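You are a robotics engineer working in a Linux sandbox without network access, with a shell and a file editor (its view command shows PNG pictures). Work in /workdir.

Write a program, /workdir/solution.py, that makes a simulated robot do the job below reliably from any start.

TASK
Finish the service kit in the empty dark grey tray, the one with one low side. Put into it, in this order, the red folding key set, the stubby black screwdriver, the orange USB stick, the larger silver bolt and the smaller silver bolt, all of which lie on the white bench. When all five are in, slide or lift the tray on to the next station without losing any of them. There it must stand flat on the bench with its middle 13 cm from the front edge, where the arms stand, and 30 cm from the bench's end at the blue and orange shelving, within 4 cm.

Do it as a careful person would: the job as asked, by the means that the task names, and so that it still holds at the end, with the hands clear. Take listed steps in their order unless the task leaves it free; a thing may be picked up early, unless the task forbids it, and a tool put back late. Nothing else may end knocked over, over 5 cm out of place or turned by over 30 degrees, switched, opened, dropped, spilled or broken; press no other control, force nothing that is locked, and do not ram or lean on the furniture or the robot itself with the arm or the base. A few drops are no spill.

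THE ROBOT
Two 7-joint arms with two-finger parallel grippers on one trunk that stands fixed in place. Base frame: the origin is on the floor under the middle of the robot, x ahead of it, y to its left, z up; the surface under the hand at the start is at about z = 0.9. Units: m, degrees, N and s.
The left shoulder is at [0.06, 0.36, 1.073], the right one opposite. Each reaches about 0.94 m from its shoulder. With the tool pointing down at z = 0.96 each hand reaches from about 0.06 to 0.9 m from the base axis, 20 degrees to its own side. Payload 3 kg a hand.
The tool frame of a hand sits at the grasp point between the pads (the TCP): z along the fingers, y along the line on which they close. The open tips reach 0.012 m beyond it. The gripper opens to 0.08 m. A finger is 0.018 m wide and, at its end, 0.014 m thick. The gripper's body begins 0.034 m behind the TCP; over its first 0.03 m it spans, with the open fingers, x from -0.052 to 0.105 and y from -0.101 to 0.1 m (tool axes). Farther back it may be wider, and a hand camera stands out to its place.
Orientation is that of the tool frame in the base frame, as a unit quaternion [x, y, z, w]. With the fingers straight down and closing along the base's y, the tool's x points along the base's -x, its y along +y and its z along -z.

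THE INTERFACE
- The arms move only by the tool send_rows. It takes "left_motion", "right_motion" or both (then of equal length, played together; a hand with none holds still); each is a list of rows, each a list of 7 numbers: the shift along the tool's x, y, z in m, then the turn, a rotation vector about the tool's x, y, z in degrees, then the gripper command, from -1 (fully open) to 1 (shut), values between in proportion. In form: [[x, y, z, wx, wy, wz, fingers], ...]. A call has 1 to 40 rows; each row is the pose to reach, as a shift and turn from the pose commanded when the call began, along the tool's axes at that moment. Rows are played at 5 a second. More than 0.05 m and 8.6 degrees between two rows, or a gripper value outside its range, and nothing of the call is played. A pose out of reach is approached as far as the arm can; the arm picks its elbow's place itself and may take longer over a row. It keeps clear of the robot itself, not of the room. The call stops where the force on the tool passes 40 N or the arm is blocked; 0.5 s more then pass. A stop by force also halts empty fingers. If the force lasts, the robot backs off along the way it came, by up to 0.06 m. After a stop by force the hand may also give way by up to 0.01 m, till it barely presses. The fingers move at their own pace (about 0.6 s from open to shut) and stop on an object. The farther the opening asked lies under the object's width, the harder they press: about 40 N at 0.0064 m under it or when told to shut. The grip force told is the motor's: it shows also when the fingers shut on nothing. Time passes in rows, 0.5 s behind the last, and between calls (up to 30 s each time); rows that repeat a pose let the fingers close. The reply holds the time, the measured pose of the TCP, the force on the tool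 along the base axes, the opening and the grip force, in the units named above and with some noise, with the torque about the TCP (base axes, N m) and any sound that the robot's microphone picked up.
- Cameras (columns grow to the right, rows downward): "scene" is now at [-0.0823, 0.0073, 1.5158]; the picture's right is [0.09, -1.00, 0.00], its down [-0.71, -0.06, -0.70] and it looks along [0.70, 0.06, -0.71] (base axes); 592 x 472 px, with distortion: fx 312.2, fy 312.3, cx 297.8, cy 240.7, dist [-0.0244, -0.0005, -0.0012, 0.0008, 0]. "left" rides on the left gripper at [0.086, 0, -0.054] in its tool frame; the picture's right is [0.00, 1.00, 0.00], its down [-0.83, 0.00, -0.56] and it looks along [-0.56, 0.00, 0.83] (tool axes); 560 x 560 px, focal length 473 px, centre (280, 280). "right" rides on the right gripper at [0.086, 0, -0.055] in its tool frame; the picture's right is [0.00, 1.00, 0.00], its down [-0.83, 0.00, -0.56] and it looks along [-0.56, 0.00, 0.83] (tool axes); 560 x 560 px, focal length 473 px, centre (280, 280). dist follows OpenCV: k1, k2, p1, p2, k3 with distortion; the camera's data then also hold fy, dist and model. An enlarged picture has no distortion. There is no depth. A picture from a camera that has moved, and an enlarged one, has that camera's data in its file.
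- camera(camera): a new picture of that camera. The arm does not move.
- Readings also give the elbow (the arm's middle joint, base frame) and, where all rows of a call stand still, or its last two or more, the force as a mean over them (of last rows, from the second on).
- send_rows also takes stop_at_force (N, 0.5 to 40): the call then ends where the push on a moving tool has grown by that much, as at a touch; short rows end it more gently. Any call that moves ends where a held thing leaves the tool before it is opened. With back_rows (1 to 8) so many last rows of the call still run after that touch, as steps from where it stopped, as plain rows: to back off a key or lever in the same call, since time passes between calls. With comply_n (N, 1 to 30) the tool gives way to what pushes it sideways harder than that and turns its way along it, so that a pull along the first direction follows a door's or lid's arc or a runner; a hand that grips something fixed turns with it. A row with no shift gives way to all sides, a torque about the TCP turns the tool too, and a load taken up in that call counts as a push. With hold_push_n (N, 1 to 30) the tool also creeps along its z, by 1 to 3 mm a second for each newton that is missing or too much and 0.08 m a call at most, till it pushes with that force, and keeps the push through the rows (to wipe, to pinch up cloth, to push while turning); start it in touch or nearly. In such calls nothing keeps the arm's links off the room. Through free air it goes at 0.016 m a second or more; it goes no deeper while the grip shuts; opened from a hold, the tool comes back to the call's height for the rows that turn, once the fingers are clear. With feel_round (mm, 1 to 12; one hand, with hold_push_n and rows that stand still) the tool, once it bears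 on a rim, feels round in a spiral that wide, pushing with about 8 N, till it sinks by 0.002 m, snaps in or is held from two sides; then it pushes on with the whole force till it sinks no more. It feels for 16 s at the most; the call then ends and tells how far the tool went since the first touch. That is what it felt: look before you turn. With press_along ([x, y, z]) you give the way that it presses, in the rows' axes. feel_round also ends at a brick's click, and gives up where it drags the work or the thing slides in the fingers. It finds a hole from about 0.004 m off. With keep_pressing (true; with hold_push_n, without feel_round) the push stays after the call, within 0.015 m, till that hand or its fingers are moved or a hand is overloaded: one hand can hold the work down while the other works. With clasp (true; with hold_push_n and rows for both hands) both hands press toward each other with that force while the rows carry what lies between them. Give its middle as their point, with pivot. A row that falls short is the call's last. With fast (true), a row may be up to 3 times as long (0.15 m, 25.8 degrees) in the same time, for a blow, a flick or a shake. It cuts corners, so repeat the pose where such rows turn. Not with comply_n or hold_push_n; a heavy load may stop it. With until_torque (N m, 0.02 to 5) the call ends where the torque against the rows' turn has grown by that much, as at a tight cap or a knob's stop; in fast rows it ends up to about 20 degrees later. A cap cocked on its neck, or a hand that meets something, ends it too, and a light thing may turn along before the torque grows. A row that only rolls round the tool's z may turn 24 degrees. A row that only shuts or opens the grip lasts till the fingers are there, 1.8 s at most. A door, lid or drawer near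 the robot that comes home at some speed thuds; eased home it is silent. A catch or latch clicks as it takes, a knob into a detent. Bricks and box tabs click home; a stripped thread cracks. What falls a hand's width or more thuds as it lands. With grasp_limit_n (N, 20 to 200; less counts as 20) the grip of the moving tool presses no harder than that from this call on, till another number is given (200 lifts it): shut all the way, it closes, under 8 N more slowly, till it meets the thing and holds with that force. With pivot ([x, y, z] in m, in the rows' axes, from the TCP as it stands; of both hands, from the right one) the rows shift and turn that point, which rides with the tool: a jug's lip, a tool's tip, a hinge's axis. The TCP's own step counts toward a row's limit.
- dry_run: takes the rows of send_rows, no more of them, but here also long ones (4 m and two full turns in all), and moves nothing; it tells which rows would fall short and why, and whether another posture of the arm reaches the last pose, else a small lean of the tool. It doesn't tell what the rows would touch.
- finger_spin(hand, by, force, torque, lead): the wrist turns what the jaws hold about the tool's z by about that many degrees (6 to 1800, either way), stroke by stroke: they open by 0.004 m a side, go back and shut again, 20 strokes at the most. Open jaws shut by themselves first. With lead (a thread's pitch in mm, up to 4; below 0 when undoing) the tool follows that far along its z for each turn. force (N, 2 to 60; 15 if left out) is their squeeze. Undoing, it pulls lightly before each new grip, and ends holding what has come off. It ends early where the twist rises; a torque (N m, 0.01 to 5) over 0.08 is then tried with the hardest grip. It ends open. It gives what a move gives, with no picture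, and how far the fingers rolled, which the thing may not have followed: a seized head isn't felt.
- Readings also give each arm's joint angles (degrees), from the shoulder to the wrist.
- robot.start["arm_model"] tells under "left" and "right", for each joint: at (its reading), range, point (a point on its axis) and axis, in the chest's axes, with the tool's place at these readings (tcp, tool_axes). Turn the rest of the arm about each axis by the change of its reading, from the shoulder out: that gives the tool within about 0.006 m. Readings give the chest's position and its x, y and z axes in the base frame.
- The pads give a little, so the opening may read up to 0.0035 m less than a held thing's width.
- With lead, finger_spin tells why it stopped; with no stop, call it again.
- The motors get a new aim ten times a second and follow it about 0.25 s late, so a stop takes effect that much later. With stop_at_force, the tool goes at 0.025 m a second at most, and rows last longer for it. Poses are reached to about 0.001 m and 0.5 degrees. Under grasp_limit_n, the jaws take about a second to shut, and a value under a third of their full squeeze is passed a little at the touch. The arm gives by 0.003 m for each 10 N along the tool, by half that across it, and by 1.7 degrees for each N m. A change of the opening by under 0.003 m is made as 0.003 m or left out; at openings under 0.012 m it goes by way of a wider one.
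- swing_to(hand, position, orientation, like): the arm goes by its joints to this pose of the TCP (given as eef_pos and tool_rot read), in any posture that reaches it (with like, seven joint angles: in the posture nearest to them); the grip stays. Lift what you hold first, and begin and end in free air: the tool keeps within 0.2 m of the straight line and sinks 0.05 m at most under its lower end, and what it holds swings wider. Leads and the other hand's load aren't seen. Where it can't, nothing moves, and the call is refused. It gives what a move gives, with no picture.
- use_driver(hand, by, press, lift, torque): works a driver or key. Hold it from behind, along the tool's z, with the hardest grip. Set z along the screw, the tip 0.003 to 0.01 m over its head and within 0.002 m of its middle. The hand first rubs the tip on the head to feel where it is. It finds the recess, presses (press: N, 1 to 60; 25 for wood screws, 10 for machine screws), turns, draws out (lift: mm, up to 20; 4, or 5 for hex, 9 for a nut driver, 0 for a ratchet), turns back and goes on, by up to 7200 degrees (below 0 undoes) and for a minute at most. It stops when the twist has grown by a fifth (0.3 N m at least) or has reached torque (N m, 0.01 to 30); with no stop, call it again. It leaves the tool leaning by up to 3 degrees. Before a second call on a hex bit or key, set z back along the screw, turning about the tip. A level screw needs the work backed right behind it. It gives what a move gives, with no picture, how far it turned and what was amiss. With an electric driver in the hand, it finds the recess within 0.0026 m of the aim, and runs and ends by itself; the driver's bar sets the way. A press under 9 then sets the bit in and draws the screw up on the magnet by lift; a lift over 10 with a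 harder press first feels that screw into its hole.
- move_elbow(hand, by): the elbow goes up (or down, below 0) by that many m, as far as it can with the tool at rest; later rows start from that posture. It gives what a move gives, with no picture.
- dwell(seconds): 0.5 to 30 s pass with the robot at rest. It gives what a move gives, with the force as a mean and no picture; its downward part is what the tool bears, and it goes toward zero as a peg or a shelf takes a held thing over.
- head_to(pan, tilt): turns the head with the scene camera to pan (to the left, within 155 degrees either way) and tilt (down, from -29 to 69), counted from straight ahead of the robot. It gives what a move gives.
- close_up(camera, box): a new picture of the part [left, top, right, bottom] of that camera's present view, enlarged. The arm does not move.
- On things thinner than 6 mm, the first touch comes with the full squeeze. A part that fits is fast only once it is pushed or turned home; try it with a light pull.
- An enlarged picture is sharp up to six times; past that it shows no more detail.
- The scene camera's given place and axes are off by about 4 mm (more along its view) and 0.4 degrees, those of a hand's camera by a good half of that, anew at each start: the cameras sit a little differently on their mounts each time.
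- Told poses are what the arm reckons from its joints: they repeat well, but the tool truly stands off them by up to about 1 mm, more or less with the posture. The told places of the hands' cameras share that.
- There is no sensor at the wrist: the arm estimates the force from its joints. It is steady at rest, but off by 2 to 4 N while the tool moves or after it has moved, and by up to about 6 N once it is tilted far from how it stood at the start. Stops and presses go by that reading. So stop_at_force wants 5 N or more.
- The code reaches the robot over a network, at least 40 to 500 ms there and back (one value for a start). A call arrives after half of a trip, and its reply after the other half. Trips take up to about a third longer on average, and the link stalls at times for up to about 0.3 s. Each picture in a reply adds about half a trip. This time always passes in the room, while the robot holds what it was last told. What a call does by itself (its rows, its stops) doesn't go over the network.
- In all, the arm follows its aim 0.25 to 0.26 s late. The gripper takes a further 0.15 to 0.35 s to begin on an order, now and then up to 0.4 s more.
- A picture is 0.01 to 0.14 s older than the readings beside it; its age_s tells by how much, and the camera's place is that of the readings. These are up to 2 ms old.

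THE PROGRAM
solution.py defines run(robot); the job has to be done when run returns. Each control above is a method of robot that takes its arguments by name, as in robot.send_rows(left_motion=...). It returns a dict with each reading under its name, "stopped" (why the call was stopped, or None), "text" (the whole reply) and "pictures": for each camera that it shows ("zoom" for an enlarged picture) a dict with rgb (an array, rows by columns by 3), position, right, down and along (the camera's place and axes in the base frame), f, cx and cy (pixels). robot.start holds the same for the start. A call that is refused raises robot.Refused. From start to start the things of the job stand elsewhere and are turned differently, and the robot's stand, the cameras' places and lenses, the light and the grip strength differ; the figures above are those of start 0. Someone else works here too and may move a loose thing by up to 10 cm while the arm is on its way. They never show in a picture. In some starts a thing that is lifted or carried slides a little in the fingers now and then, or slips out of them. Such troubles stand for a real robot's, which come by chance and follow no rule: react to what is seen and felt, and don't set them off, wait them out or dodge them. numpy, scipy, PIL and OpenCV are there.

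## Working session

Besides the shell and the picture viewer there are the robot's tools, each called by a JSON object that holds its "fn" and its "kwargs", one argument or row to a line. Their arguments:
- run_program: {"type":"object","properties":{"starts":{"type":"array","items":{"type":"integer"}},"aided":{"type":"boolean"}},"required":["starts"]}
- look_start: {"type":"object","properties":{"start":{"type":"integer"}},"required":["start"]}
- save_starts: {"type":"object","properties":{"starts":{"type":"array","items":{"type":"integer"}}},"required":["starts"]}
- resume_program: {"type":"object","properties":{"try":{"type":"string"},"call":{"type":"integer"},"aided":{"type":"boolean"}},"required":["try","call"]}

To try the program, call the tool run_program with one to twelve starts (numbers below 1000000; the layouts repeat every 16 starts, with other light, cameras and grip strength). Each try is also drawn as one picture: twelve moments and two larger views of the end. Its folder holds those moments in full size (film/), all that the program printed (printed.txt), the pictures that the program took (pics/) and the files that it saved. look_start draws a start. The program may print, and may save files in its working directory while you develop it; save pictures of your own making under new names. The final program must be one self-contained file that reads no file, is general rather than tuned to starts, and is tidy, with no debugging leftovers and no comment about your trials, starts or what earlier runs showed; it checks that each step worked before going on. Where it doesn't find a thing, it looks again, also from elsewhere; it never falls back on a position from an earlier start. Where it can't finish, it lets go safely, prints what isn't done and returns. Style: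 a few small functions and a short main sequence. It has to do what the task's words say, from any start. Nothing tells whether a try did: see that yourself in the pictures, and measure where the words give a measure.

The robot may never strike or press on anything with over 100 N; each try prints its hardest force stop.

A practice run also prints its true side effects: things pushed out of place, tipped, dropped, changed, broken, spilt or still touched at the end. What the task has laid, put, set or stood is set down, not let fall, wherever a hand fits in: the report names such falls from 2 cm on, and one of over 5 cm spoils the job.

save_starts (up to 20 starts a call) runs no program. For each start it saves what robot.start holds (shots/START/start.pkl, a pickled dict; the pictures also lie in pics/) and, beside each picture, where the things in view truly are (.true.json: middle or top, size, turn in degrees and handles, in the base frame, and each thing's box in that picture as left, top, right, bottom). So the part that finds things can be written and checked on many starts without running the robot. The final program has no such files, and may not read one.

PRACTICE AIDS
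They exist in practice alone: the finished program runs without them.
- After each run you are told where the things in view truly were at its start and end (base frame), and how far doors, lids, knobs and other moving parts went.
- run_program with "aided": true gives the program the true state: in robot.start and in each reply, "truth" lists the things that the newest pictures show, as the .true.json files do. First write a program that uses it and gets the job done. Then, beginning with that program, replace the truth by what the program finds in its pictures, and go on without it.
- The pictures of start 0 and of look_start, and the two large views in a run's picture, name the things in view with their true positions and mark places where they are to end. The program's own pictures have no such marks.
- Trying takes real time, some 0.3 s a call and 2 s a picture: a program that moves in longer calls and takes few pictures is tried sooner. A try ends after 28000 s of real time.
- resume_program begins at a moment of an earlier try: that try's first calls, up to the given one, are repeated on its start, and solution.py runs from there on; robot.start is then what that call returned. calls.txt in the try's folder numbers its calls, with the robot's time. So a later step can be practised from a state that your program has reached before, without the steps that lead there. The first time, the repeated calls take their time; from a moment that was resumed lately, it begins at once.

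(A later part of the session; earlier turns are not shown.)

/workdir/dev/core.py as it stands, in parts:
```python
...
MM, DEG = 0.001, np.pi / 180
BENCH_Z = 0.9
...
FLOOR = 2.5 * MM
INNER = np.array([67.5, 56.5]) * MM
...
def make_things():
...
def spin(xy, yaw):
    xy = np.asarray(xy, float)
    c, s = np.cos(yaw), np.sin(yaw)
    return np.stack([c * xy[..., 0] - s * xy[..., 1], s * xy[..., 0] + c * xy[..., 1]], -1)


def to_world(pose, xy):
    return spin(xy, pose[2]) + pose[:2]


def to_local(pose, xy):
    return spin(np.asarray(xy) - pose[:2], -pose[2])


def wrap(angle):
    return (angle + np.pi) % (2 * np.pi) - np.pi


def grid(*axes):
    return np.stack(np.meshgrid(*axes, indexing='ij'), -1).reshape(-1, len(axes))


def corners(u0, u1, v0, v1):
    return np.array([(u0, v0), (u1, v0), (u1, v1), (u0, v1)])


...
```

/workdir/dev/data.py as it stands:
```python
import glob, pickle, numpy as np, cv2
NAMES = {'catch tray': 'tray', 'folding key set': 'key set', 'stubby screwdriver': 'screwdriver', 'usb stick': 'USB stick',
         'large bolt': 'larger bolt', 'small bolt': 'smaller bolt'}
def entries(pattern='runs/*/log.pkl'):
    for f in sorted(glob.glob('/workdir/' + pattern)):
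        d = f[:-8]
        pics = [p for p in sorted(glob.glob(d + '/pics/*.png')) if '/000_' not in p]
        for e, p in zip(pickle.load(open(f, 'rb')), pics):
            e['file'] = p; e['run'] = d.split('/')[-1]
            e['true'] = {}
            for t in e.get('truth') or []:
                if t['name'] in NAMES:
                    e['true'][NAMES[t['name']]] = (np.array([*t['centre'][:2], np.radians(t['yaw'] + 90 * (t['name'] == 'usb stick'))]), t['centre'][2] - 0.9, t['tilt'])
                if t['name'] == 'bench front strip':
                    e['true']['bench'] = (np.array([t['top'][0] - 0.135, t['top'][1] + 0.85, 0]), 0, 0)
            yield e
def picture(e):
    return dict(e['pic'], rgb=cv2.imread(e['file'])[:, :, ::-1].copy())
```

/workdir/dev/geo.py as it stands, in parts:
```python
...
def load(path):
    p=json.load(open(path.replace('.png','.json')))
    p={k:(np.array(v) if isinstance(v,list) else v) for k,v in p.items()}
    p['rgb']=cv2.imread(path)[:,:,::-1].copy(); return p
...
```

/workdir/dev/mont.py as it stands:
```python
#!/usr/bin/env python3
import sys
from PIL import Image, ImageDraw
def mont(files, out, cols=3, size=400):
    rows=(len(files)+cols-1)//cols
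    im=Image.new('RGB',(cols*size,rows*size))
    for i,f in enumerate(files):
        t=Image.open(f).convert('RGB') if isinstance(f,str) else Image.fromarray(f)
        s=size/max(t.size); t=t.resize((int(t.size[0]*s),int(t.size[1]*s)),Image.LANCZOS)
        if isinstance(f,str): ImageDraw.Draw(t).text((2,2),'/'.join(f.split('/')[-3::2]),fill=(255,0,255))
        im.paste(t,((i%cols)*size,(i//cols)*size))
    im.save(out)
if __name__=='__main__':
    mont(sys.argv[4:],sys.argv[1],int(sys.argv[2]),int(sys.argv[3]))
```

View /tmp/m1.png

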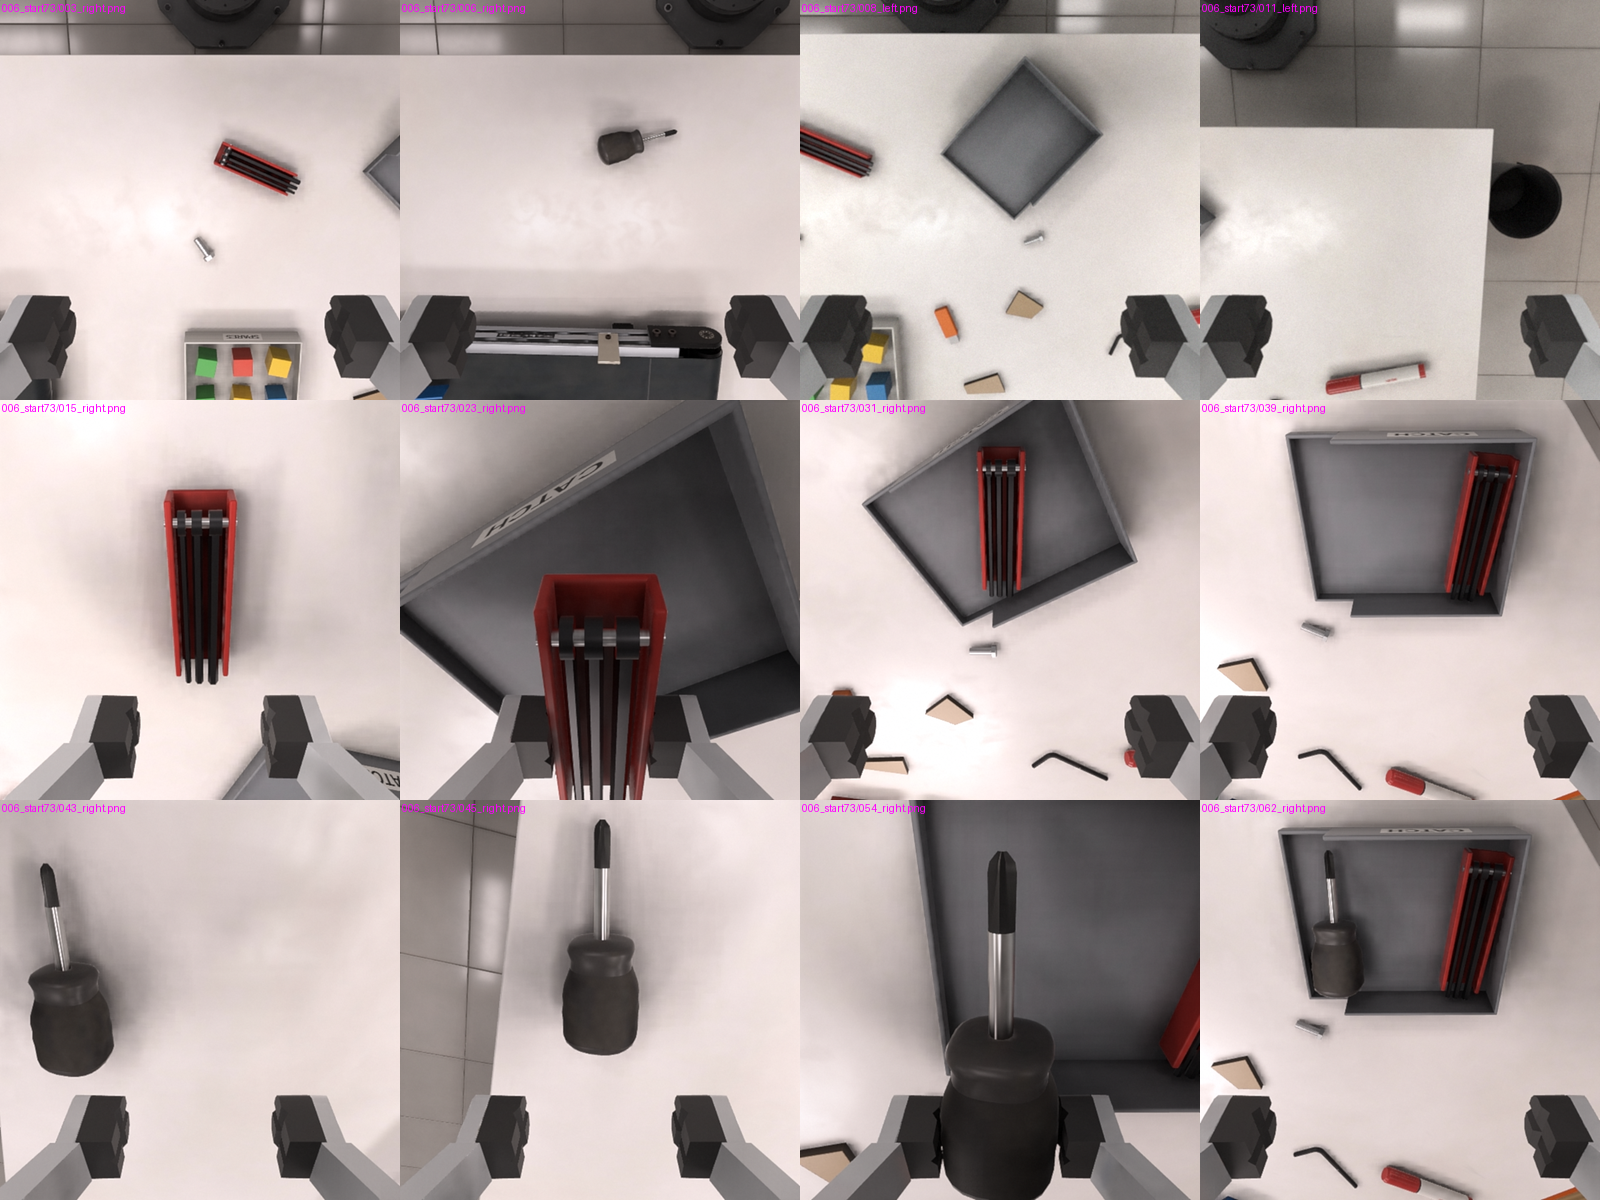

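View /tmp/m2.png

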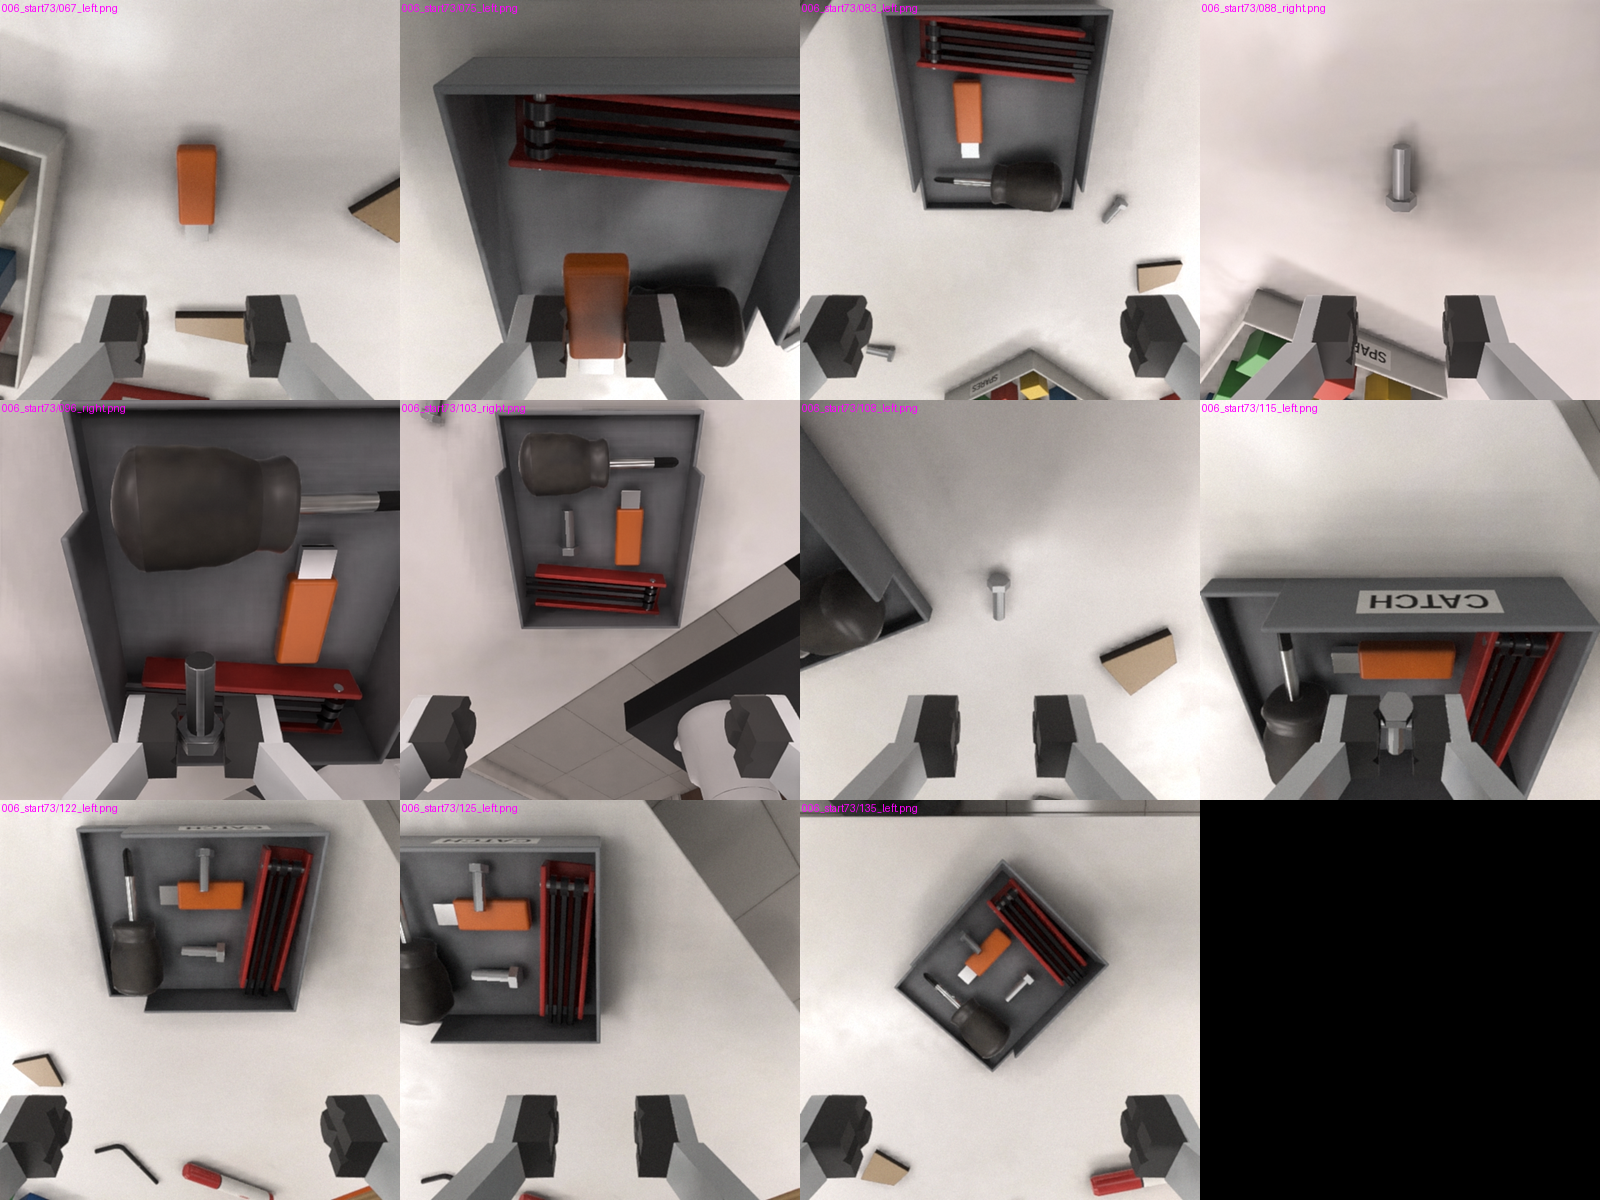

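```bash
cd /workdir && cat > /tmp/col.py <<'E'
import sys; sys.path.insert(0,'dev')
from data import *
from core import *
np.set_printoptions(suppress=True,precision=2,linewidth=200)
def proj(p,P):
    d=(np.asarray(P)+(0,0,.9)-p['position'])@np.array([p['right'],p['down'],p['along']]).T
    return d[...,:2]/d[...,2:]*p['f']+(p['cx'],p['cy'])
spots={'key set':[(-20,12,16),(0,-12,16),(-44,0,10)],'screwdriver':[(-30,0,33),(-35,8,30)],'USB stick':[(-10,0,8),(21,0,6)],'tray':[(55,0,3),(0,0,3),(-69,0,32)]}
out={}; W={}
for e in entries():
    p=picture(e); rgb=p['rgb'].astype(float)
    white=np.percentile(rgb.reshape(-1,3),90,axis=0)
    W.setdefault((e['run'],e['arm']),[]).append(white)
    for n,ss in spots.items():
        if n not in e['true'] or e['tag'].startswith('carry'): continue
        pose=e['true'][n][0]
        for i,s in enumerate(ss):
            px=proj(p,[*to_world(pose,np.array(s[:2])*MM),s[2]*MM])
            if 2<px[0]<558 and 2<px[1]<400:
                out.setdefault((n,i),[]).append((rgb[int(px[1]),int(px[0])]+8)/(white+8))
for k,v in W.items(): print(k,np.min(v,0),np.median(v,0),np.max(v,0))
for k,v in out.items():
    l=np.log(np.array(v)); f=np.column_stack([l.mean(1),l[:,0]-l[:,1],l[:,1]-l[:,2]])
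    print(k,len(v),'lum',np.percentile(f[:,0],[5,25,50,75,95]),'r-g',np.percentile(f[:,1],[5,25,50,75,95]),'g-b',np.percentile(f[:,2],[5,25,50,75,95]))
E
python3 /tmp/col.py
```

```text
('005_start8', 'right') [145. 144. 143.] [178. 177. 175.] [189. 188. 186.]
('005_start8', 'left') [139. 140. 143.] [172.5 174.  176. ] [184. 186. 190.]
('006_start101', 'right') [177. 178. 182.] [203.5 204.5 209.5] [226. 227. 231.]
('006_start101', 'left') [171. 176. 182.] [205.  208.5 213.5] [223. 227. 233.]
('006_start17', 'right') [172. 173. 172.] [208. 208. 205.] [229. 230. 228.]
('006_start17', 'left') [200. 193. 190.] [217.5 210.  207. ] [241. 233. 229.]
('006_start34', 'right') [208. 208. 209.] [215.5 215.5 218. ] [245. 246. 249.]
('006_start34', 'left') [179. 181. 183.] [203.  204.5 207. ] [231. 233. 235.]
('006_start52', 'right') [212. 213. 210.] [214.5 215.  212. ] [217. 217. 214.]
('006_start52', 'left') [148. 149. 148.] [187. 186. 186.] [209. 209. 209.]
('006_start73', 'right') [191. 178. 175.] [235. 221. 218.] [255. 243. 239.]
('006_start73', 'left') [223. 216. 210.] [230.5 223.5 218.5] [240. 233. 228.]
('006_start94', 'right') [136. 140. 140.] [181. 185. 184.] [192. 196. 196.]
('006_start94', 'left') [190. 198. 199.] [203.5 212.  214. ] [229. 239. 241.]
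('007_start52', 'right') [202. 203. 200.] [216. 216. 212.] [223. 224. 220.]
('007_start8', 'right') [158. 157. 155.] [179. 177. 175.] [193. 191. 189.]
('tray', 0) 60 lum [-1.58 -1.33 -1.01 -0.63 -0.56] r-g [-0.04 -0.03 -0.02  0.    0.03] g-b [-0.06 -0.05 -0.04 -0.01  0.04]
('tray', 1) 63 lum [-2.36 -1.59 -0.96 -0.69 -0.57] r-g [-0.04 -0.01  0.44  0.64  1.1 ] g-b [-0.06 -0.04  0.    0.26  0.67]
('key set', 0) 78 lum [-2.16 -1.57 -1.08 -0.87 -0.34] r-g [0.   0.32 0.83 0.95 1.13] g-b [-0.04 -0.01  0.02  0.05  0.09]
('key set', 1) 75 lum [-2.55 -1.8  -1.07 -0.84 -0.54] r-g [0.03 0.56 0.84 1.03 1.49] g-b [-0.03  0.    0.04  0.16  0.52]
('key set', 2) 79 lum [-2.   -1.72 -1.44 -1.14 -0.11] r-g [-0.02  0.    0.4   0.64  0.89] g-b [-0.08 -0.03 -0.01  0.03  0.08]
('screwdriver', 0) 80 lum [-1.47 -1.32 -1.22 -1.14 -1.06] r-g [0.   0.02 0.03 0.04 0.06] g-b [0.   0.02 0.03 0.05 0.06]
('screwdriver', 1) 80 lum [-1.5  -1.36 -1.23 -1.14 -1.03] r-g [-0.    0.02  0.03  0.04  0.06] g-b [-0.01  0.02  0.03  0.04  0.06]
('tray', 2) 63 lum [-1.41 -0.96 -0.65 -0.25 -0.06] r-g [-0.05 -0.02 -0.01  0.    0.01] g-b [-0.06 -0.03 -0.01  0.    0.02]
('USB stick', 0) 41 lum [-2.17 -1.05 -0.87 -0.7  -0.58] r-g [0.5  0.55 0.59 0.64 0.83] g-b [0.06 0.43 0.56 0.64 0.82]
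('USB stick', 1) 44 lum [-2.21 -1.18 -0.62 -0.25  0.02] r-g [-0.03 -0.02  0.01  0.55  0.99] g-b [-0.07 -0.01 -0.01  0.04  0.59]
```

```bash
cd /workdir && cat > dev/vis.py <<'E'
from core import *

ROUND = ('screwdriver', 'larger bolt', 'smaller bolt')


def ramp(values, low, high):
    return np.clip((values - low) / (high - low), 0, 1)


def place(poses, points):
    """Points (n, 3) in a thing's frame, seen in the base frame for each of the poses (..., 3)."""
    poses = np.asarray(poses)[..., None, :]
    xy = spin(points[:, :2], poses[..., 2]) + poses[..., :2]
    return np.concatenate([xy, np.broadcast_to(points[:, 2:], (*xy.shape[:-1], 1))], -1)


def solids(thing):
    turns = np.arange(12) * 30 * DEG
    section = np.column_stack([np.cos(turns), np.sin(turns)]) if thing.name in ROUND else corners(-1, 1, -1, 1)
    return [np.array([(u, v * w, thing.base + z0 + (z + 1) / 2 * (z1 - z0)) for u in (u0, u1) for v, z in section])
            for u0, u1, w, z0, z1 in thing.parts]


class View:
    def __init__(self, picture, opening):
        rgb = cv2.GaussianBlur(np.float32(picture['rgb']), (0, 0), 0.7) + 8
        self.colour = np.float32(np.log(rgb / np.percentile(rgb, 90, axis=(0, 1))))
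        self.origin = np.array(picture['position']) - (0, 0, BENCH_Z)
        self.axes = np.array([picture[axis] for axis in ('right', 'down', 'along')])
        self.focal, self.centre = picture['f'], np.array([picture['cx'], picture['cy']]) - 0.5
        rows, columns = np.indices(rgb.shape[:2])
        fingers = (rows > self.centre[1] + 0.26 * self.focal) & (abs(columns - self.centre[0]) > (4.6 * opening - 0.02) * self.focal)
        self.clear = np.float32(~fingers)
        self.fields = {}

    def project(self, points):
        seen = (points - self.origin) @ self.axes.T
        return seen[..., :2] / np.maximum(seen[..., 2:], 0.01) * self.focal + self.centre

    def sample(self, image, points):
        return cv2.remap(image, np.float32(self.project(points)), None, cv2.INTER_LINEAR)

    def edges(self, blur):
        blur = max(1, round(blur))
        if blur not in self.fields:
            smooth = cv2.GaussianBlur(self.colour, (0, 0), blur * 0.7)
            slope = (cv2.Sobel(smooth, -1, 1, 0) + 1j * cv2.Sobel(smooth, -1, 0, 1)) * blur / 8
            field = (slope ** 2).mean(-1) / ((abs(slope) ** 2).mean(-1) + C0 ** 2) * self.clear
            self.fields[blur] = np.float32(np.dstack([field.real, field.imag]))
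        return self.fields[blur]

    def paint(self, name):
        red, green, blue = self.colour.transpose(2, 0, 1)
        dark, grey = -self.colour.mean(-1), 1 - ramp(np.ptp(self.colour, axis=-1), 0.12, 0.25)
        if name == 'tray':
            return ramp(dark, 0.25, 0.5)
        if name == 'key set':
            return np.maximum(ramp(red - green - 2 * abs(green - blue), 0.15, 0.4), 0.6 * ramp(dark, 1.2, 1.6))
        if name == 'screwdriver':
            return ramp(dark, 0.6, 1.1) * grey
        if name == 'USB stick':
            return ramp(np.minimum(red - green, green - blue), 0.2, 0.35)
        around = np.float32(cv2.medianBlur(np.uint8(np.clip(dark * 80 + 40, 0, 255)), 2 * int(6.5 / self.origin[2]) + 1)) / 80 - 0.5
        return ramp(abs(dark - around), 0.05, 0.2) * grey * (1 - ramp(dark, 1.3, 1.6))

C0 = 0.04


def silhouette(view, thing, pose):
    hulls, points, normals = [], [], []
    for solid in solids(thing):
        pixels = np.float32(view.project(place(pose, solid)))
        order = cv2.convexHull(pixels, returnPoints=False)[:, 0]
        hulls.append((solid[order], pixels[order]))
    for solid, hull in hulls:
        for a, b, p, q in zip(solid, np.roll(solid, 1, 0), hull, np.roll(hull, 1, 0)):
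            count = max(1, round(np.linalg.norm(q - p) * view.origin[2] / view.focal / (1.5 * MM)))
            for share in (np.arange(count) + 0.5) / count:
                pixel = tuple(map(float, p + share * (q - p)))
                if all(other is hull or cv2.pointPolygonTest(other, pixel, True) < -0.5 for _, other in hulls):
                    points.append(a + share * (b - a))
                    normals.append(2 * np.arctan2(*(q - p)[::-1]) + np.pi)
    return np.array(points), np.column_stack([np.cos(normals), np.sin(normals)])


def fit(view, thing, pose, scales):
    steps = grid(*[np.arange(-2, 3)] * 3) / 2 * (1, 1, 1 / np.abs(thing.parts[:, :2]).max())
    for scale in scales:
        points, normals = silhouette(view, thing, pose)
        field = view.edges(scale * view.focal / np.linalg.norm(view.origin - (*pose[:2], 0)))
        poses = pose + steps * scale
        seen = view.sample(view.clear, place([pose], points))[0] > 0.99
        if seen.mean() < 0.15:
            return 0, 0, pose
        scores = (view.sample(field, place(poses, points[seen])) * normals[seen]).sum(-1).mean(-1)
        pose = poses[scores.argmax()]
    return scores.max(), seen.mean(), pose


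def candidates(view, thing, count=4):
    cell = 1 * MM if thing.parts[-1, 1] < 0.02 else 2 * MM
    middle = view.origin[:2] - view.axes[2, :2] * view.origin[2] / view.axes[2, 2]
    span = np.arange(-view.origin[2], view.origin[2], cell)
    places = grid(span, span).reshape(len(span), -1, 2) + middle
    points = np.dstack([places, np.full(places.shape[:2], thing.base + thing.parts[0, 3:].mean())])
    clear = view.sample(view.clear, points)
    paint = view.sample(np.float32(view.paint(thing.name)), points) * clear
    reach = int(thing.parts[-1, 1] * 1.7 / cell) + 6
    offsets = grid(*[np.arange(-reach, reach + 1) * cell] * 2).reshape(2 * reach + 1, -1, 2)
    best, yaws = np.full(paint.shape, -1.0), np.zeros(paint.shape)
    for yaw in np.arange(0, 360, 15) * DEG:
        u, v = np.moveaxis(spin(offsets, -yaw), -1, 0)
        gap = np.min([np.maximum(abs(u - (u0 + u1) / 2) - (u1 - u0) / 2, abs(v) - w) for u0, u1, w, _, _ in thing.parts], 0)
        inside, ring = np.float32(gap < 0), np.float32((gap > cell) & (gap < 4 * cell + 0.15 * thing.parts[-1, 1]))
        score = cv2.filter2D(paint, -1, inside / inside.sum() - ring / ring.sum(), borderType=cv2.BORDER_CONSTANT)
        yaws[score > best] = yaw
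        best = np.maximum(best, score)
    peaks = np.argwhere((best == cv2.dilate(best, np.ones((15, 15)))) & (best > 0.15))
    peaks = sorted(map(tuple, peaks), key=lambda peak: -best[peak])[:count]
    return [(best[peak], np.array([*places[peak], yaws[peak]])) for peak in peaks]


def sightings(view, thing):
    found = []
    for likeness, pose in candidates(view, thing):
        scales = np.array((8, 5, 3, 2, 1, 1) if thing.name == 'tray' else (3, 2, 1, 0.7)) * MM
        turns = (0, 90, 180, 270) if thing.name == 'tray' else (0, 180)
        score, seen, pose = max((fit(view, thing, pose + (0, 0, turn * DEG), scales) for turn in turns), key=lambda f: f[0])
        found.append((likeness, score, seen, pose))
    return found
E
cat > dev/vtest.py <<'E'
import sys, time, pickle; sys.path.insert(0,'/workdir/dev')
from data import *
from vis import *
from multiprocessing import Pool
cv2.setNumThreads(1)
def one(e):
    if e['tag'].startswith(('carry','lifted')): return []
    view=View(picture(e),e['width']); tray,kit=make_things(); out=[]
    for t in [tray,*kit]:
        true=e['true'].get(t.name); intray=False; vis=0
        if true:
            if 'tray' in e['true'] and t is not tray: intray=(abs(to_local(e['true']['tray'][0],true[0][:2]))<INNER).all()
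            t.base=FLOOR*intray
            vis=view.sample(view.clear,place([true[0]],np.vstack(solids(t)))).mean()
        t0=time.time(); f=sightings(view,t)
        out.append(dict(file=e['file'],tag=e['tag'],name=t.name,true=true,vis=vis,intray=intray,found=f,dt=time.time()-t0,all=e['true']))
    return out
if __name__=='__main__':
    with Pool(2) as p: res=sum(p.map(one,list(entries()),chunksize=4),[])
    pickle.dump(res,open('/tmp/vres.pkl','wb'))
E
cat > dev/vrep.py <<'E'
import sys,pickle,numpy as np; sys.path.insert(0,'/workdir/dev')
from core import *
np.set_printoptions(suppress=True,precision=2,linewidth=200)
res=pickle.load(open('/tmp/vres.pkl','rb')); q=lambda a,p=(0,5,25,50,95,100): np.percentile(a,p) if len(a) else '-'
for name in ['tray','key set','screwdriver','USB stick','larger bolt','smaller bolt']:
    rs=[r for r in res if r['name']==name]; print('=====',name,'dt',np.mean([r['dt'] for r in rs]).round(2))
    for intray in (0,1):
        good=[];miss=[]
        for r in rs:
            if r['vis']<0.99 or r['intray']!=intray: continue
            m=[(f[0],f[1],np.linalg.norm(f[3][:2]-r['true'][0][:2])*1000,abs(wrap(f[3][2]-r['true'][0][2]))/DEG) for f in r['found']]
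            m=[x for x in m if x[2]<7 and x[3]<15]
            if m: good.append(max(m,key=lambda x:x[1]))
            else: miss.append(r)
        if good:
            g=np.array(good); print(' intray',intray,'n',len(g),'miss',len(miss),'\n  like',q(g[:,0]),'edge',q(g[:,1]),'\n  err',q(g[:,2],(50,90,100)),'yaw',q(g[:,3],(50,90,100)))
        for r in miss[:int(sys.argv[1]) if len(sys.argv)>1 else 4]: print('   miss',r['file'][14:],r['tag'],r['true'][2],[(round(f[0],2),round(float(f[1]),2),round(np.linalg.norm(f[3][:2]-r['true'][0][:2])*1000),round(wrap(f[3][2]-r['true'][0][2])/DEG)) for f in r['found'][:3]].__repr__().replace('np.float64',''))
    fp=[]
    for r in rs:
        for f in r['found']:
            if (not r['true'] or np.linalg.norm(f[3][:2]-r['true'][0][:2])>0.015) and f[2]>0.7:
                near=min([(np.linalg.norm(v[0][:2]-f[3][:2]),k) for k,v in r['all'].items()]+[(1,'')])
                fp.append((round(float(f[0]*f[1]),2),round(float(f[0]),2),round(float(f[1]),2),r['file'][14:].replace('/pics',''),np.round(f[3][:2],2),near[1] if near[0]<0.05 else ''))
    for x in sorted(fp,key=lambda x:-x[0])[:5]: print('   false',*x)
E
time python3 dev/vtest.py && python3 dev/vrep.py
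```

```text
===== tray dt 1.0
 intray 0 n 41 miss 3 
  like [0.63 0.64 0.7  0.74 0.83 0.91] edge [0.51 0.54 0.61 0.66 0.89 0.91] 
  err [3.39 4.68 5.4 ] yaw [0.18 0.73 1.14]
   miss 006_start17/pics/085_left.png placed USB stick 0 [((0.82), 0.58, 13, 90), ((0.27), 0.17, 237, 159), ((0.27), 0.17, 237, 159)]
   miss 006_start17/pics/105_right.png placed larger bolt 0 [((0.82), 0.62, 14, 90), ((0.27), 0.17, 235, 159), ((0.27), 0.17, 236, 160)]
   miss 006_start73/pics/103_right.png placed larger bolt 0 [((0.8), 0.58, 5, 180), ((0.56), 0.57, 177, 133), ((0.55), 0.39, 277, 133)]
   false 0.5 0.86 0.58 006_start101/116_left.png [ 0.6  -0.09] smaller bolt
   false 0.36 0.68 0.53 006_start34/011_left.png [0.55 0.69] 
   false 0.33 0.58 0.58 005_start8/093_right.png [ 0.82 -0.02] 
   false 0.31 0.71 0.43 006_start101/011_left.png [0.35 0.39] 
   false 0.29 0.76 0.38 006_start73/125_left.png [0.52 0.23] key set
===== key set dt 0.24
 intray 0 n 17 miss 3 
  like [0.32 0.38 0.48 0.6  0.71 0.71] edge [0.72 0.75 0.78 0.82 0.87 0.89] 
  err [2.2  3.46 4.47] yaw [0.43 0.86 4.25]
   miss 006_start52/pics/015_left.png hover key set 0 [((0.65), 0.75, 5, -180)]
   miss 006_start52/pics/024_left.png lost key set 0 [((0.5), 0.7, 5, -179)]
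   miss 006_start52/pics/026_left.png hover key set 0 [((0.56), 0.75, 5, 180)]
 intray 1 n 20 miss 32 
  like [0.29 0.33 0.39 0.53 0.68 0.7 ] edge [0.41 0.54 0.57 0.69 0.8  0.84] 
  err [2.37 3.75 6.38] yaw [0.27 3.39 6.84]
   miss 005_start8/pics/071_left.png placed USB stick 0 [((0.48), 0.5, 6, -175), ((0.43), 0.38, 313, 27), ((0.29), 0.4, 49, 1)]
   miss 005_start8/pics/093_right.png placed larger bolt 0 [((0.49), 0.56, 10, -177), ((0.48), 0.32, 156, -54), ((0.48), 0.39, 161, 124)]
   miss 005_start8/pics/113_left.png placed smaller bolt 0 [((0.51), 0.42, 174, -51), ((0.48), 0.26, 120, 119), ((0.44), 0.43, 60, -173)]
   miss 006_start101/pics/029_right.png placed key set 0 [((0.47), 0.62, 15, -179), ((0.42), 0.41, 327, 46), ((0.32), 0.01, 200, -133)]
   false 0.28 0.51 0.56 006_start52/074_left.png [0.67 0.5 ] key set
   false 0.24 0.42 0.58 005_start8/003_right.png [ 0.83 -0.03] 
   false 0.24 0.51 0.47 006_start101/093_left.png [ 0.81 -0.07] 
   false 0.24 0.51 0.47 006_start101/093_left.png [ 0.81 -0.07] 
   false 0.24 0.51 0.46 006_start101/093_left.png [ 0.81 -0.07] 
===== screwdriver dt 0.27
 intray 0 n 21 miss 13 
  like [0.73 0.73 0.77 0.8  0.85 0.86] edge [0.36 0.39 0.49 0.51 0.64 0.64] 
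  err [4.05 6.1  6.71] yaw [1.66 5.9  8.7 ]
   miss 005_start8/pics/006_right.png survey 0 [((0.77), 0.56, 9, 6), ((0.73), 0.3, 45, 176), ((0.62), 0.3, 177, -35)]
   miss 006_start101/pics/006_right.png survey 0 [((0.77), 0.76, 9, -1), ((0.75), 0.36, 34, 178), ((0.61), 0.27, 102, -108)]
   miss 006_start17/pics/006_right.png survey 0 [((0.77), 0.51, 7, -4), ((0.73), 0.26, 47, -171), ((0.63), 0.1, 100, -138)]
   miss 006_start17/pics/039_right.png hover screwdriver 0 [((0.78), 0.47, 11, 1), ((0.77), 0.28, 55, -179), ((0.67), 0.44, 122, 133)]
   miss 005_start8/pics/049_right.png placed screwdriver 22 [((0.55), 0.23, 109, 3), ((0.54), 0.3, 96, 172), ((0.54), 0.2, 108, 179)]
   miss 005_start8/pics/071_left.png placed USB stick 22 [((0.66), 0.35, 117, -177), ((0.65), 0.17, 243, -166), ((0.64), 0.24, 279, 29)]
   miss 005_start8/pics/093_right.png placed larger bolt 22 [((0.72), 0.17, 325, 119), ((0.71), 0.24, 372, -60), ((0.71), 0.34, 360, -60)]
   miss 005_start8/pics/113_left.png placed smaller bolt 22 [((0.69), 0.3, 386, -55), ((0.68), 0.42, 371, -60), ((0.67), 0.21, 334, 118)]
   false 0.31 0.83 0.38 006_start73/043_right.png [ 0.47 -0.45] screwdriver
   false 0.31 0.75 0.42 007_start8/003_right.png [ 0.67 -0.48] screwdriver
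   false 0.31 0.64 0.48 007_start8/065_right.png [ 0.73 -0.54] 
   false 0.3 0.63 0.48 006_start17/006_right.png [ 0.8  -0.31] 
   false 0.29 0.78 0.37 006_start101/038_right.png [ 0.7  -0.32] screwdriver
===== USB stick dt 0.15
 intray 0 n 12 miss 11 
  like [0.78 0.79 0.81 0.83 0.85 0.85] edge [0.65 0.66 0.68 0.73 0.77 0.78] 
  err [3.63 4.58 4.91] yaw [0.37 1.82 1.88]
   miss 005_start8/pics/008_left.png survey 90 [((0.79), 0.63, 7, 180)]
   miss 005_start8/pics/054_left.png hover USB stick 90 [((0.83), 0.64, 9, -179)]
   miss 006_start101/pics/059_left.png hover USB stick 90 [((0.84), 0.63, 12, -179)]
   miss 006_start17/pics/008_left.png survey 90 [((0.73), 0.6, 13, 179)]
 intray 1 n 9 miss 21 
  like [0.63 0.67 0.74 0.78 0.87 0.88] edge [0.5  0.52 0.57 0.61 0.84 0.85] 
  err [3.75 5.08 5.21] yaw [ 0.94  7.56 10.55]
   miss 005_start8/pics/071_left.png placed USB stick 90 [((0.89), 0.67, 10, 179)]
   miss 005_start8/pics/093_right.png placed larger bolt 90 [((0.83), 0.61, 14, -177)]
   miss 005_start8/pics/113_left.png placed smaller bolt 90 [((0.64), 0.53, 19, 113)]
   miss 005_start8/pics/116_left.png hover tray 90 [((0.48), 0.53, 3, -64)]
   false 0.48 0.86 0.56 006_start101/116_left.png [ 0.59 -0.07] tray
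   false 0.47 0.86 0.55 006_start52/108_left.png [0.69 0.83] 
   false 0.47 0.76 0.62 006_start73/103_right.png [0.51 0.21] USB stick
   false 0.46 0.84 0.54 006_start17/124_left.png [0.53 0.02] key set
   false 0.45 0.75 0.6 006_start73/008_left.png [0.76 0.11] USB stick
===== larger bolt dt 0.46
 intray 0 n 14 miss 7 
  like [0.48 0.53 0.58 0.64 0.75 0.76] edge [0.35 0.42 0.49 0.56 0.7  0.71] 
  err [3.84 5.02 6.34] yaw [ 0.95  5.7  11.69]
   miss 005_start8/pics/003_right.png survey 0 [((0.7), 0.33, 345, -116), ((0.69), 0.43, 336, 48), ((0.69), 0.52, 360, 55)]
   miss 005_start8/pics/076_right.png hover larger bolt 0 [((0.68), 0.38, 165, -29), ((0.66), 0.1, 158, -19), ((0.55), 0.41, 182, -22)]
   miss 006_start101/pics/003_right.png survey 0 [((0.74), 0.42, 272, -137), ((0.72), 0.39, 175, 38), ((0.71), 0.32, 167, 121)]
   miss 006_start34/pics/003_right.png survey 0 [((0.74), 0.28, 228, 124), ((0.69), 0.49, 298, 42), ((0.69), 0.41, 160, -171)]
 intray 1 n 7 miss 17 
  like [0.52 0.53 0.56 0.63 0.71 0.74] edge [0.47 0.48 0.52 0.59 0.73 0.75] 
  err [2.55 4.35 5.94] yaw [ 1.55  6.67 11.69]
   miss 005_start8/pics/093_right.png placed larger bolt 0 [((0.79), 0.42, 292, 39), ((0.75), 0.4, 263, -149), ((0.73), 0.32, 277, -156)]
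   miss 005_start8/pics/113_left.png placed smaller bolt 0 [((0.75), 0.4, 295, 35), ((0.73), 0.42, 275, 36), ((0.73), 0.3, 202, 28)]
   miss 005_start8/pics/116_left.png hover tray 0 [((0.66), 0.35, 193, 29), ((0.64), 0.56, 143, 121), ((0.62), 0.45, 180, -151)]
   miss 005_start8/pics/126_left.png survey 0 [((0.6), 0.36, 64, -179), ((0.53), 0.14, 50, -33), ((0.53), 0.3, 69, 7)]
   false 0.48 0.78 0.62 007_start52/046_right.png [ 0.82 -0.57] 
   false 0.46 0.67 0.68 007_start8/043_right.png [ 0.81 -0.38] 
   false 0.43 0.63 0.68 007_start8/007_right.png [ 0.77 -0.41] 
   false 0.42 0.71 0.59 006_start17/011_left.png [0.46 0.38] 
   false 0.42 0.71 0.59 006_start52/071_left.png [0.86 0.35] 
===== smaller bolt dt 0.47
 intray 0 n 9 miss 24 
  like [0.59 0.6  0.64 0.71 0.78 0.78] edge [0.48 0.48 0.49 0.56 0.7  0.73] 
  err [3.93 5.06 5.43] yaw [3.04 6.73 9.97]
   miss 005_start8/pics/008_left.png survey 0 [((0.66), 0.39, 387, 82), ((0.65), 0.42, 282, 50), ((0.61), 0.33, 460, 168)]
   miss 006_start101/pics/003_right.png survey 0 [((0.76), 0.35, 156, 70), ((0.74), 0.41, 117, 175), ((0.74), 0.5, 131, 66)]
   miss 006_start101/pics/008_left.png survey 0 [((0.76), 0.37, 140, -107), ((0.76), 0.55, 2, -174), ((0.74), 0.37, 87, -25)]
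   miss 006_start17/pics/011_left.png survey 0 [((0.76), 0.38, 332, -4), ((0.74), 0.39, 345, 144), ((0.72), 0.22, 289, 151)]
 intray 1 n 6 miss 12 
  like [0.63 0.63 0.64 0.66 0.71 0.72] edge [0.37 0.39 0.48 0.58 0.72 0.74] 
  err [3.24 5.33 5.78] yaw [2.29 5.47 5.65]
   miss 005_start8/pics/116_left.png hover tray 0 [((0.67), 0.32, 133, 30), ((0.66), 0.22, 76, 9), ((0.65), 0.36, 101, 91)]
   miss 006_start101/pics/112_right.png placed smaller bolt 0 [((0.78), 0.34, 259, 7), ((0.74), 0.36, 219, 180), ((0.72), 0.36, 265, -3)]
   miss 006_start101/pics/116_left.png hover tray 0 [((0.73), 0.37, 83, 173), ((0.72), 0.5, 3, 178), ((0.71), 0.49, 66, -170)]
   miss 006_start101/pics/127_left.png survey 0 [((0.69), 0.25, 47, -16), ((0.66), 0.51, 66, -167), ((0.61), 0.14, 170, -115)]
   false 0.51 0.77 0.66 006_start52/155_left.png [0.85 0.35] 
   false 0.5 0.7 0.71 006_start94/118_left.png [0.54 0.18] larger bolt
   false 0.46 0.83 0.55 006_start52/047_left.png [ 0.87 -0.01] 
   false 0.43 0.78 0.55 006_start17/047_right.png [ 0.85 -0.24] 
   false 0.43 0.75 0.57 006_start94/003_right.png [ 0.68 -0.33] larger bolt
real	3m13.873s
user	6m9.032s
sys	0m4.670s
```

```bash
cd /workdir && cat > /tmp/bias.py <<'E'
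import sys,pickle,numpy as np; sys.path.insert(0,'/workdir/dev')
from data import *
from vis import *
np.set_printoptions(suppress=True,precision=1,linewidth=200)
res=pickle.load(open('/tmp/vres.pkl','rb')); E={e['file']:e for e in entries()}
acc={}
for r in res:
    if r['vis']<0.99: continue
    e=E[r['file']]
    for f in r['found']:
        d=f[3][:2]-r['true'][0][:2]
        if np.linalg.norm(d)<0.007 and abs(wrap(f[3][2]-r['true'][0][2]))<0.2 and r['name']!='screwdriver':
            R=Rotation.from_quat(e['rot']); acc.setdefault((e['run'],e['arm']),[]).append(R.inv().apply([*d,0])[:2]*1000); break
for k,v in acc.items():
    e=[e for e in E.values() if (e['run'],e['arm'])==k and e['tag']=='survey'][0]
    g=picture(e)['rgb'].astype(float).mean(-1); g=cv2.GaussianBlur(g,(0,0),0.8)
    top=[np.argmin(np.diff(g[395:435,c].mean(1)))+396 for c in (slice(60,90),slice(470,500))]
    a=np.argmax(np.diff(g[418:428,80:130].mean(0)))+81; b=np.argmin(np.diff(g[418:428,430:480].mean(0)))+431
    print(k,len(v),'tool-frame error',np.mean(v,0),'sd',np.std(v,0),'finger rows',top,'cols',a,b,(a+b)/2,e['width'])
E
python3 /tmp/bias.py
cat > dev/overlay.py <<'E'
import sys; sys.path.insert(0,'/workdir/dev')
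from data import *
from vis import *
from mont import mont
def crop(e,view,thing,pose,size=400,pad=1.25):
    rgb=picture(e)['rgb']; pts,n=silhouette(view,thing,pose); px=view.project(place(pose,pts))
    c=(px.max(0)+px.min(0))/2; r=max(np.ptp(px,axis=0).max()/2*pad,25); s=size/(2*r)
    M=np.array([[s,0,size/2-s*c[0]],[0,s,size/2-s*c[1]]]); im=cv2.warpAffine(rgb,M,(size,size),flags=cv2.INTER_CUBIC)
    for p in px: cv2.circle(im,tuple(np.int32(np.round(M@[*p,1]))),1,(0,255,0),-1)
    return im
if __name__=='__main__':
    tray,kit=make_things(); T={t.name:t for t in [tray,*kit]}; ims=[]
    for name in T:
        es=[e for e in entries() if e['tag']=='hover '+name or (name=='tray' and e['tag']=='placed screwdriver')]
        for e in es[1::max(1,len(es)//3)][:3]:
            view=View(picture(e),e['width']); s,seen,pose=fit(view,T[name],e['true'][name][0],np.array([3,2,1,.7])*MM)
            im=crop(e,view,T[name],pose,330); cv2.putText(im,'%.2f tilt %s'%(s,e['true'][name][2]),(2,14),0,.5,(255,0,255),1); ims.append(im)
    mont(ims,'/tmp/m1.png',6,330)
E
python3 dev/overlay.py
```

```text
('005_start8', 'right') 11 tool-frame error [1.6 1.2] sd [1.8 1.8] finger rows [np.int64(417), np.int64(418)] cols 96 468 282.0 0.0801
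('005_start8', 'left') 9 tool-frame error [-1.5  2.8] sd [2.1 1.6] finger rows [np.int64(426), np.int64(424)] cols 95 431 263.0 0.0801
('006_start101', 'right') 7 tool-frame error [ 3.2 -0.5] sd [1.  1.1] finger rows [np.int64(404), np.int64(402)] cols 98 463 280.5 0.0799
('006_start101', 'left') 6 tool-frame error [ 0.9 -0.7] sd [2.  0.6] finger rows [np.int64(419), np.int64(418)] cols 81 468 274.5 0.0799
('006_start17', 'right') 11 tool-frame error [ 1.3 -0.8] sd [2.7 1.4] finger rows [np.int64(408), np.int64(406)] cols 97 469 283.0 0.08
('006_start17', 'left') 9 tool-frame error [-1.2  1.1] sd [2.6 1.3] finger rows [np.int64(417), np.int64(416)] cols 106 462 284.0 0.08
('006_start34', 'right') 6 tool-frame error [2.8 1. ] sd [0.9 1. ] finger rows [np.int64(403), np.int64(401)] cols 98 464 281.0 0.08
('006_start34', 'left') 8 tool-frame error [ 3.1 -1.4] sd [1.  1.3] finger rows [np.int64(410), np.int64(410)] cols 87 461 274.0 0.08
('006_start52', 'right') 2 tool-frame error [ 1.8 -1.2] sd [2.2 0.2] finger rows [np.int64(407), np.int64(406)] cols 102 467 284.5 0.0799
('006_start52', 'left') 16 tool-frame error [-0.5  3.6] sd [1.9 0.9] finger rows [np.int64(411), np.int64(414)] cols 110 473 291.5 0.0799
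('006_start73', 'right') 7 tool-frame error [0.2 0.5] sd [1.9 0.9] finger rows [np.int64(414), np.int64(413)] cols 99 462 280.5 0.08
('006_start73', 'left') 16 tool-frame error [ 0.8 -0.8] sd [1.8 1.8] finger rows [np.int64(413), np.int64(413)] cols 93 456 274.5 0.08
('006_start94', 'right') 6 tool-frame error [1.9 0.3] sd [1.4 1. ] finger rows [np.int64(409), np.int64(410)] cols 97 461 279.0 0.08
('006_start94', 'left') 16 tool-frame error [-0.  -1.7] sd [1.2 1.3] finger rows [np.int64(417), np.int64(416)] cols 87 460 273.5 0.08
('007_start52', 'right') 1 tool-frame error [-0.3 -3.4] sd [0. 0.] finger rows [np.int64(407), np.int64(406)] cols 102 467 284.5 0.0799
('007_start8', 'right') 2 tool-frame error [ 3.5 -1.2] sd [1.9 1.5] finger rows [np.int64(417), np.int64(418)] cols 96 468 282.0 0.0801
```

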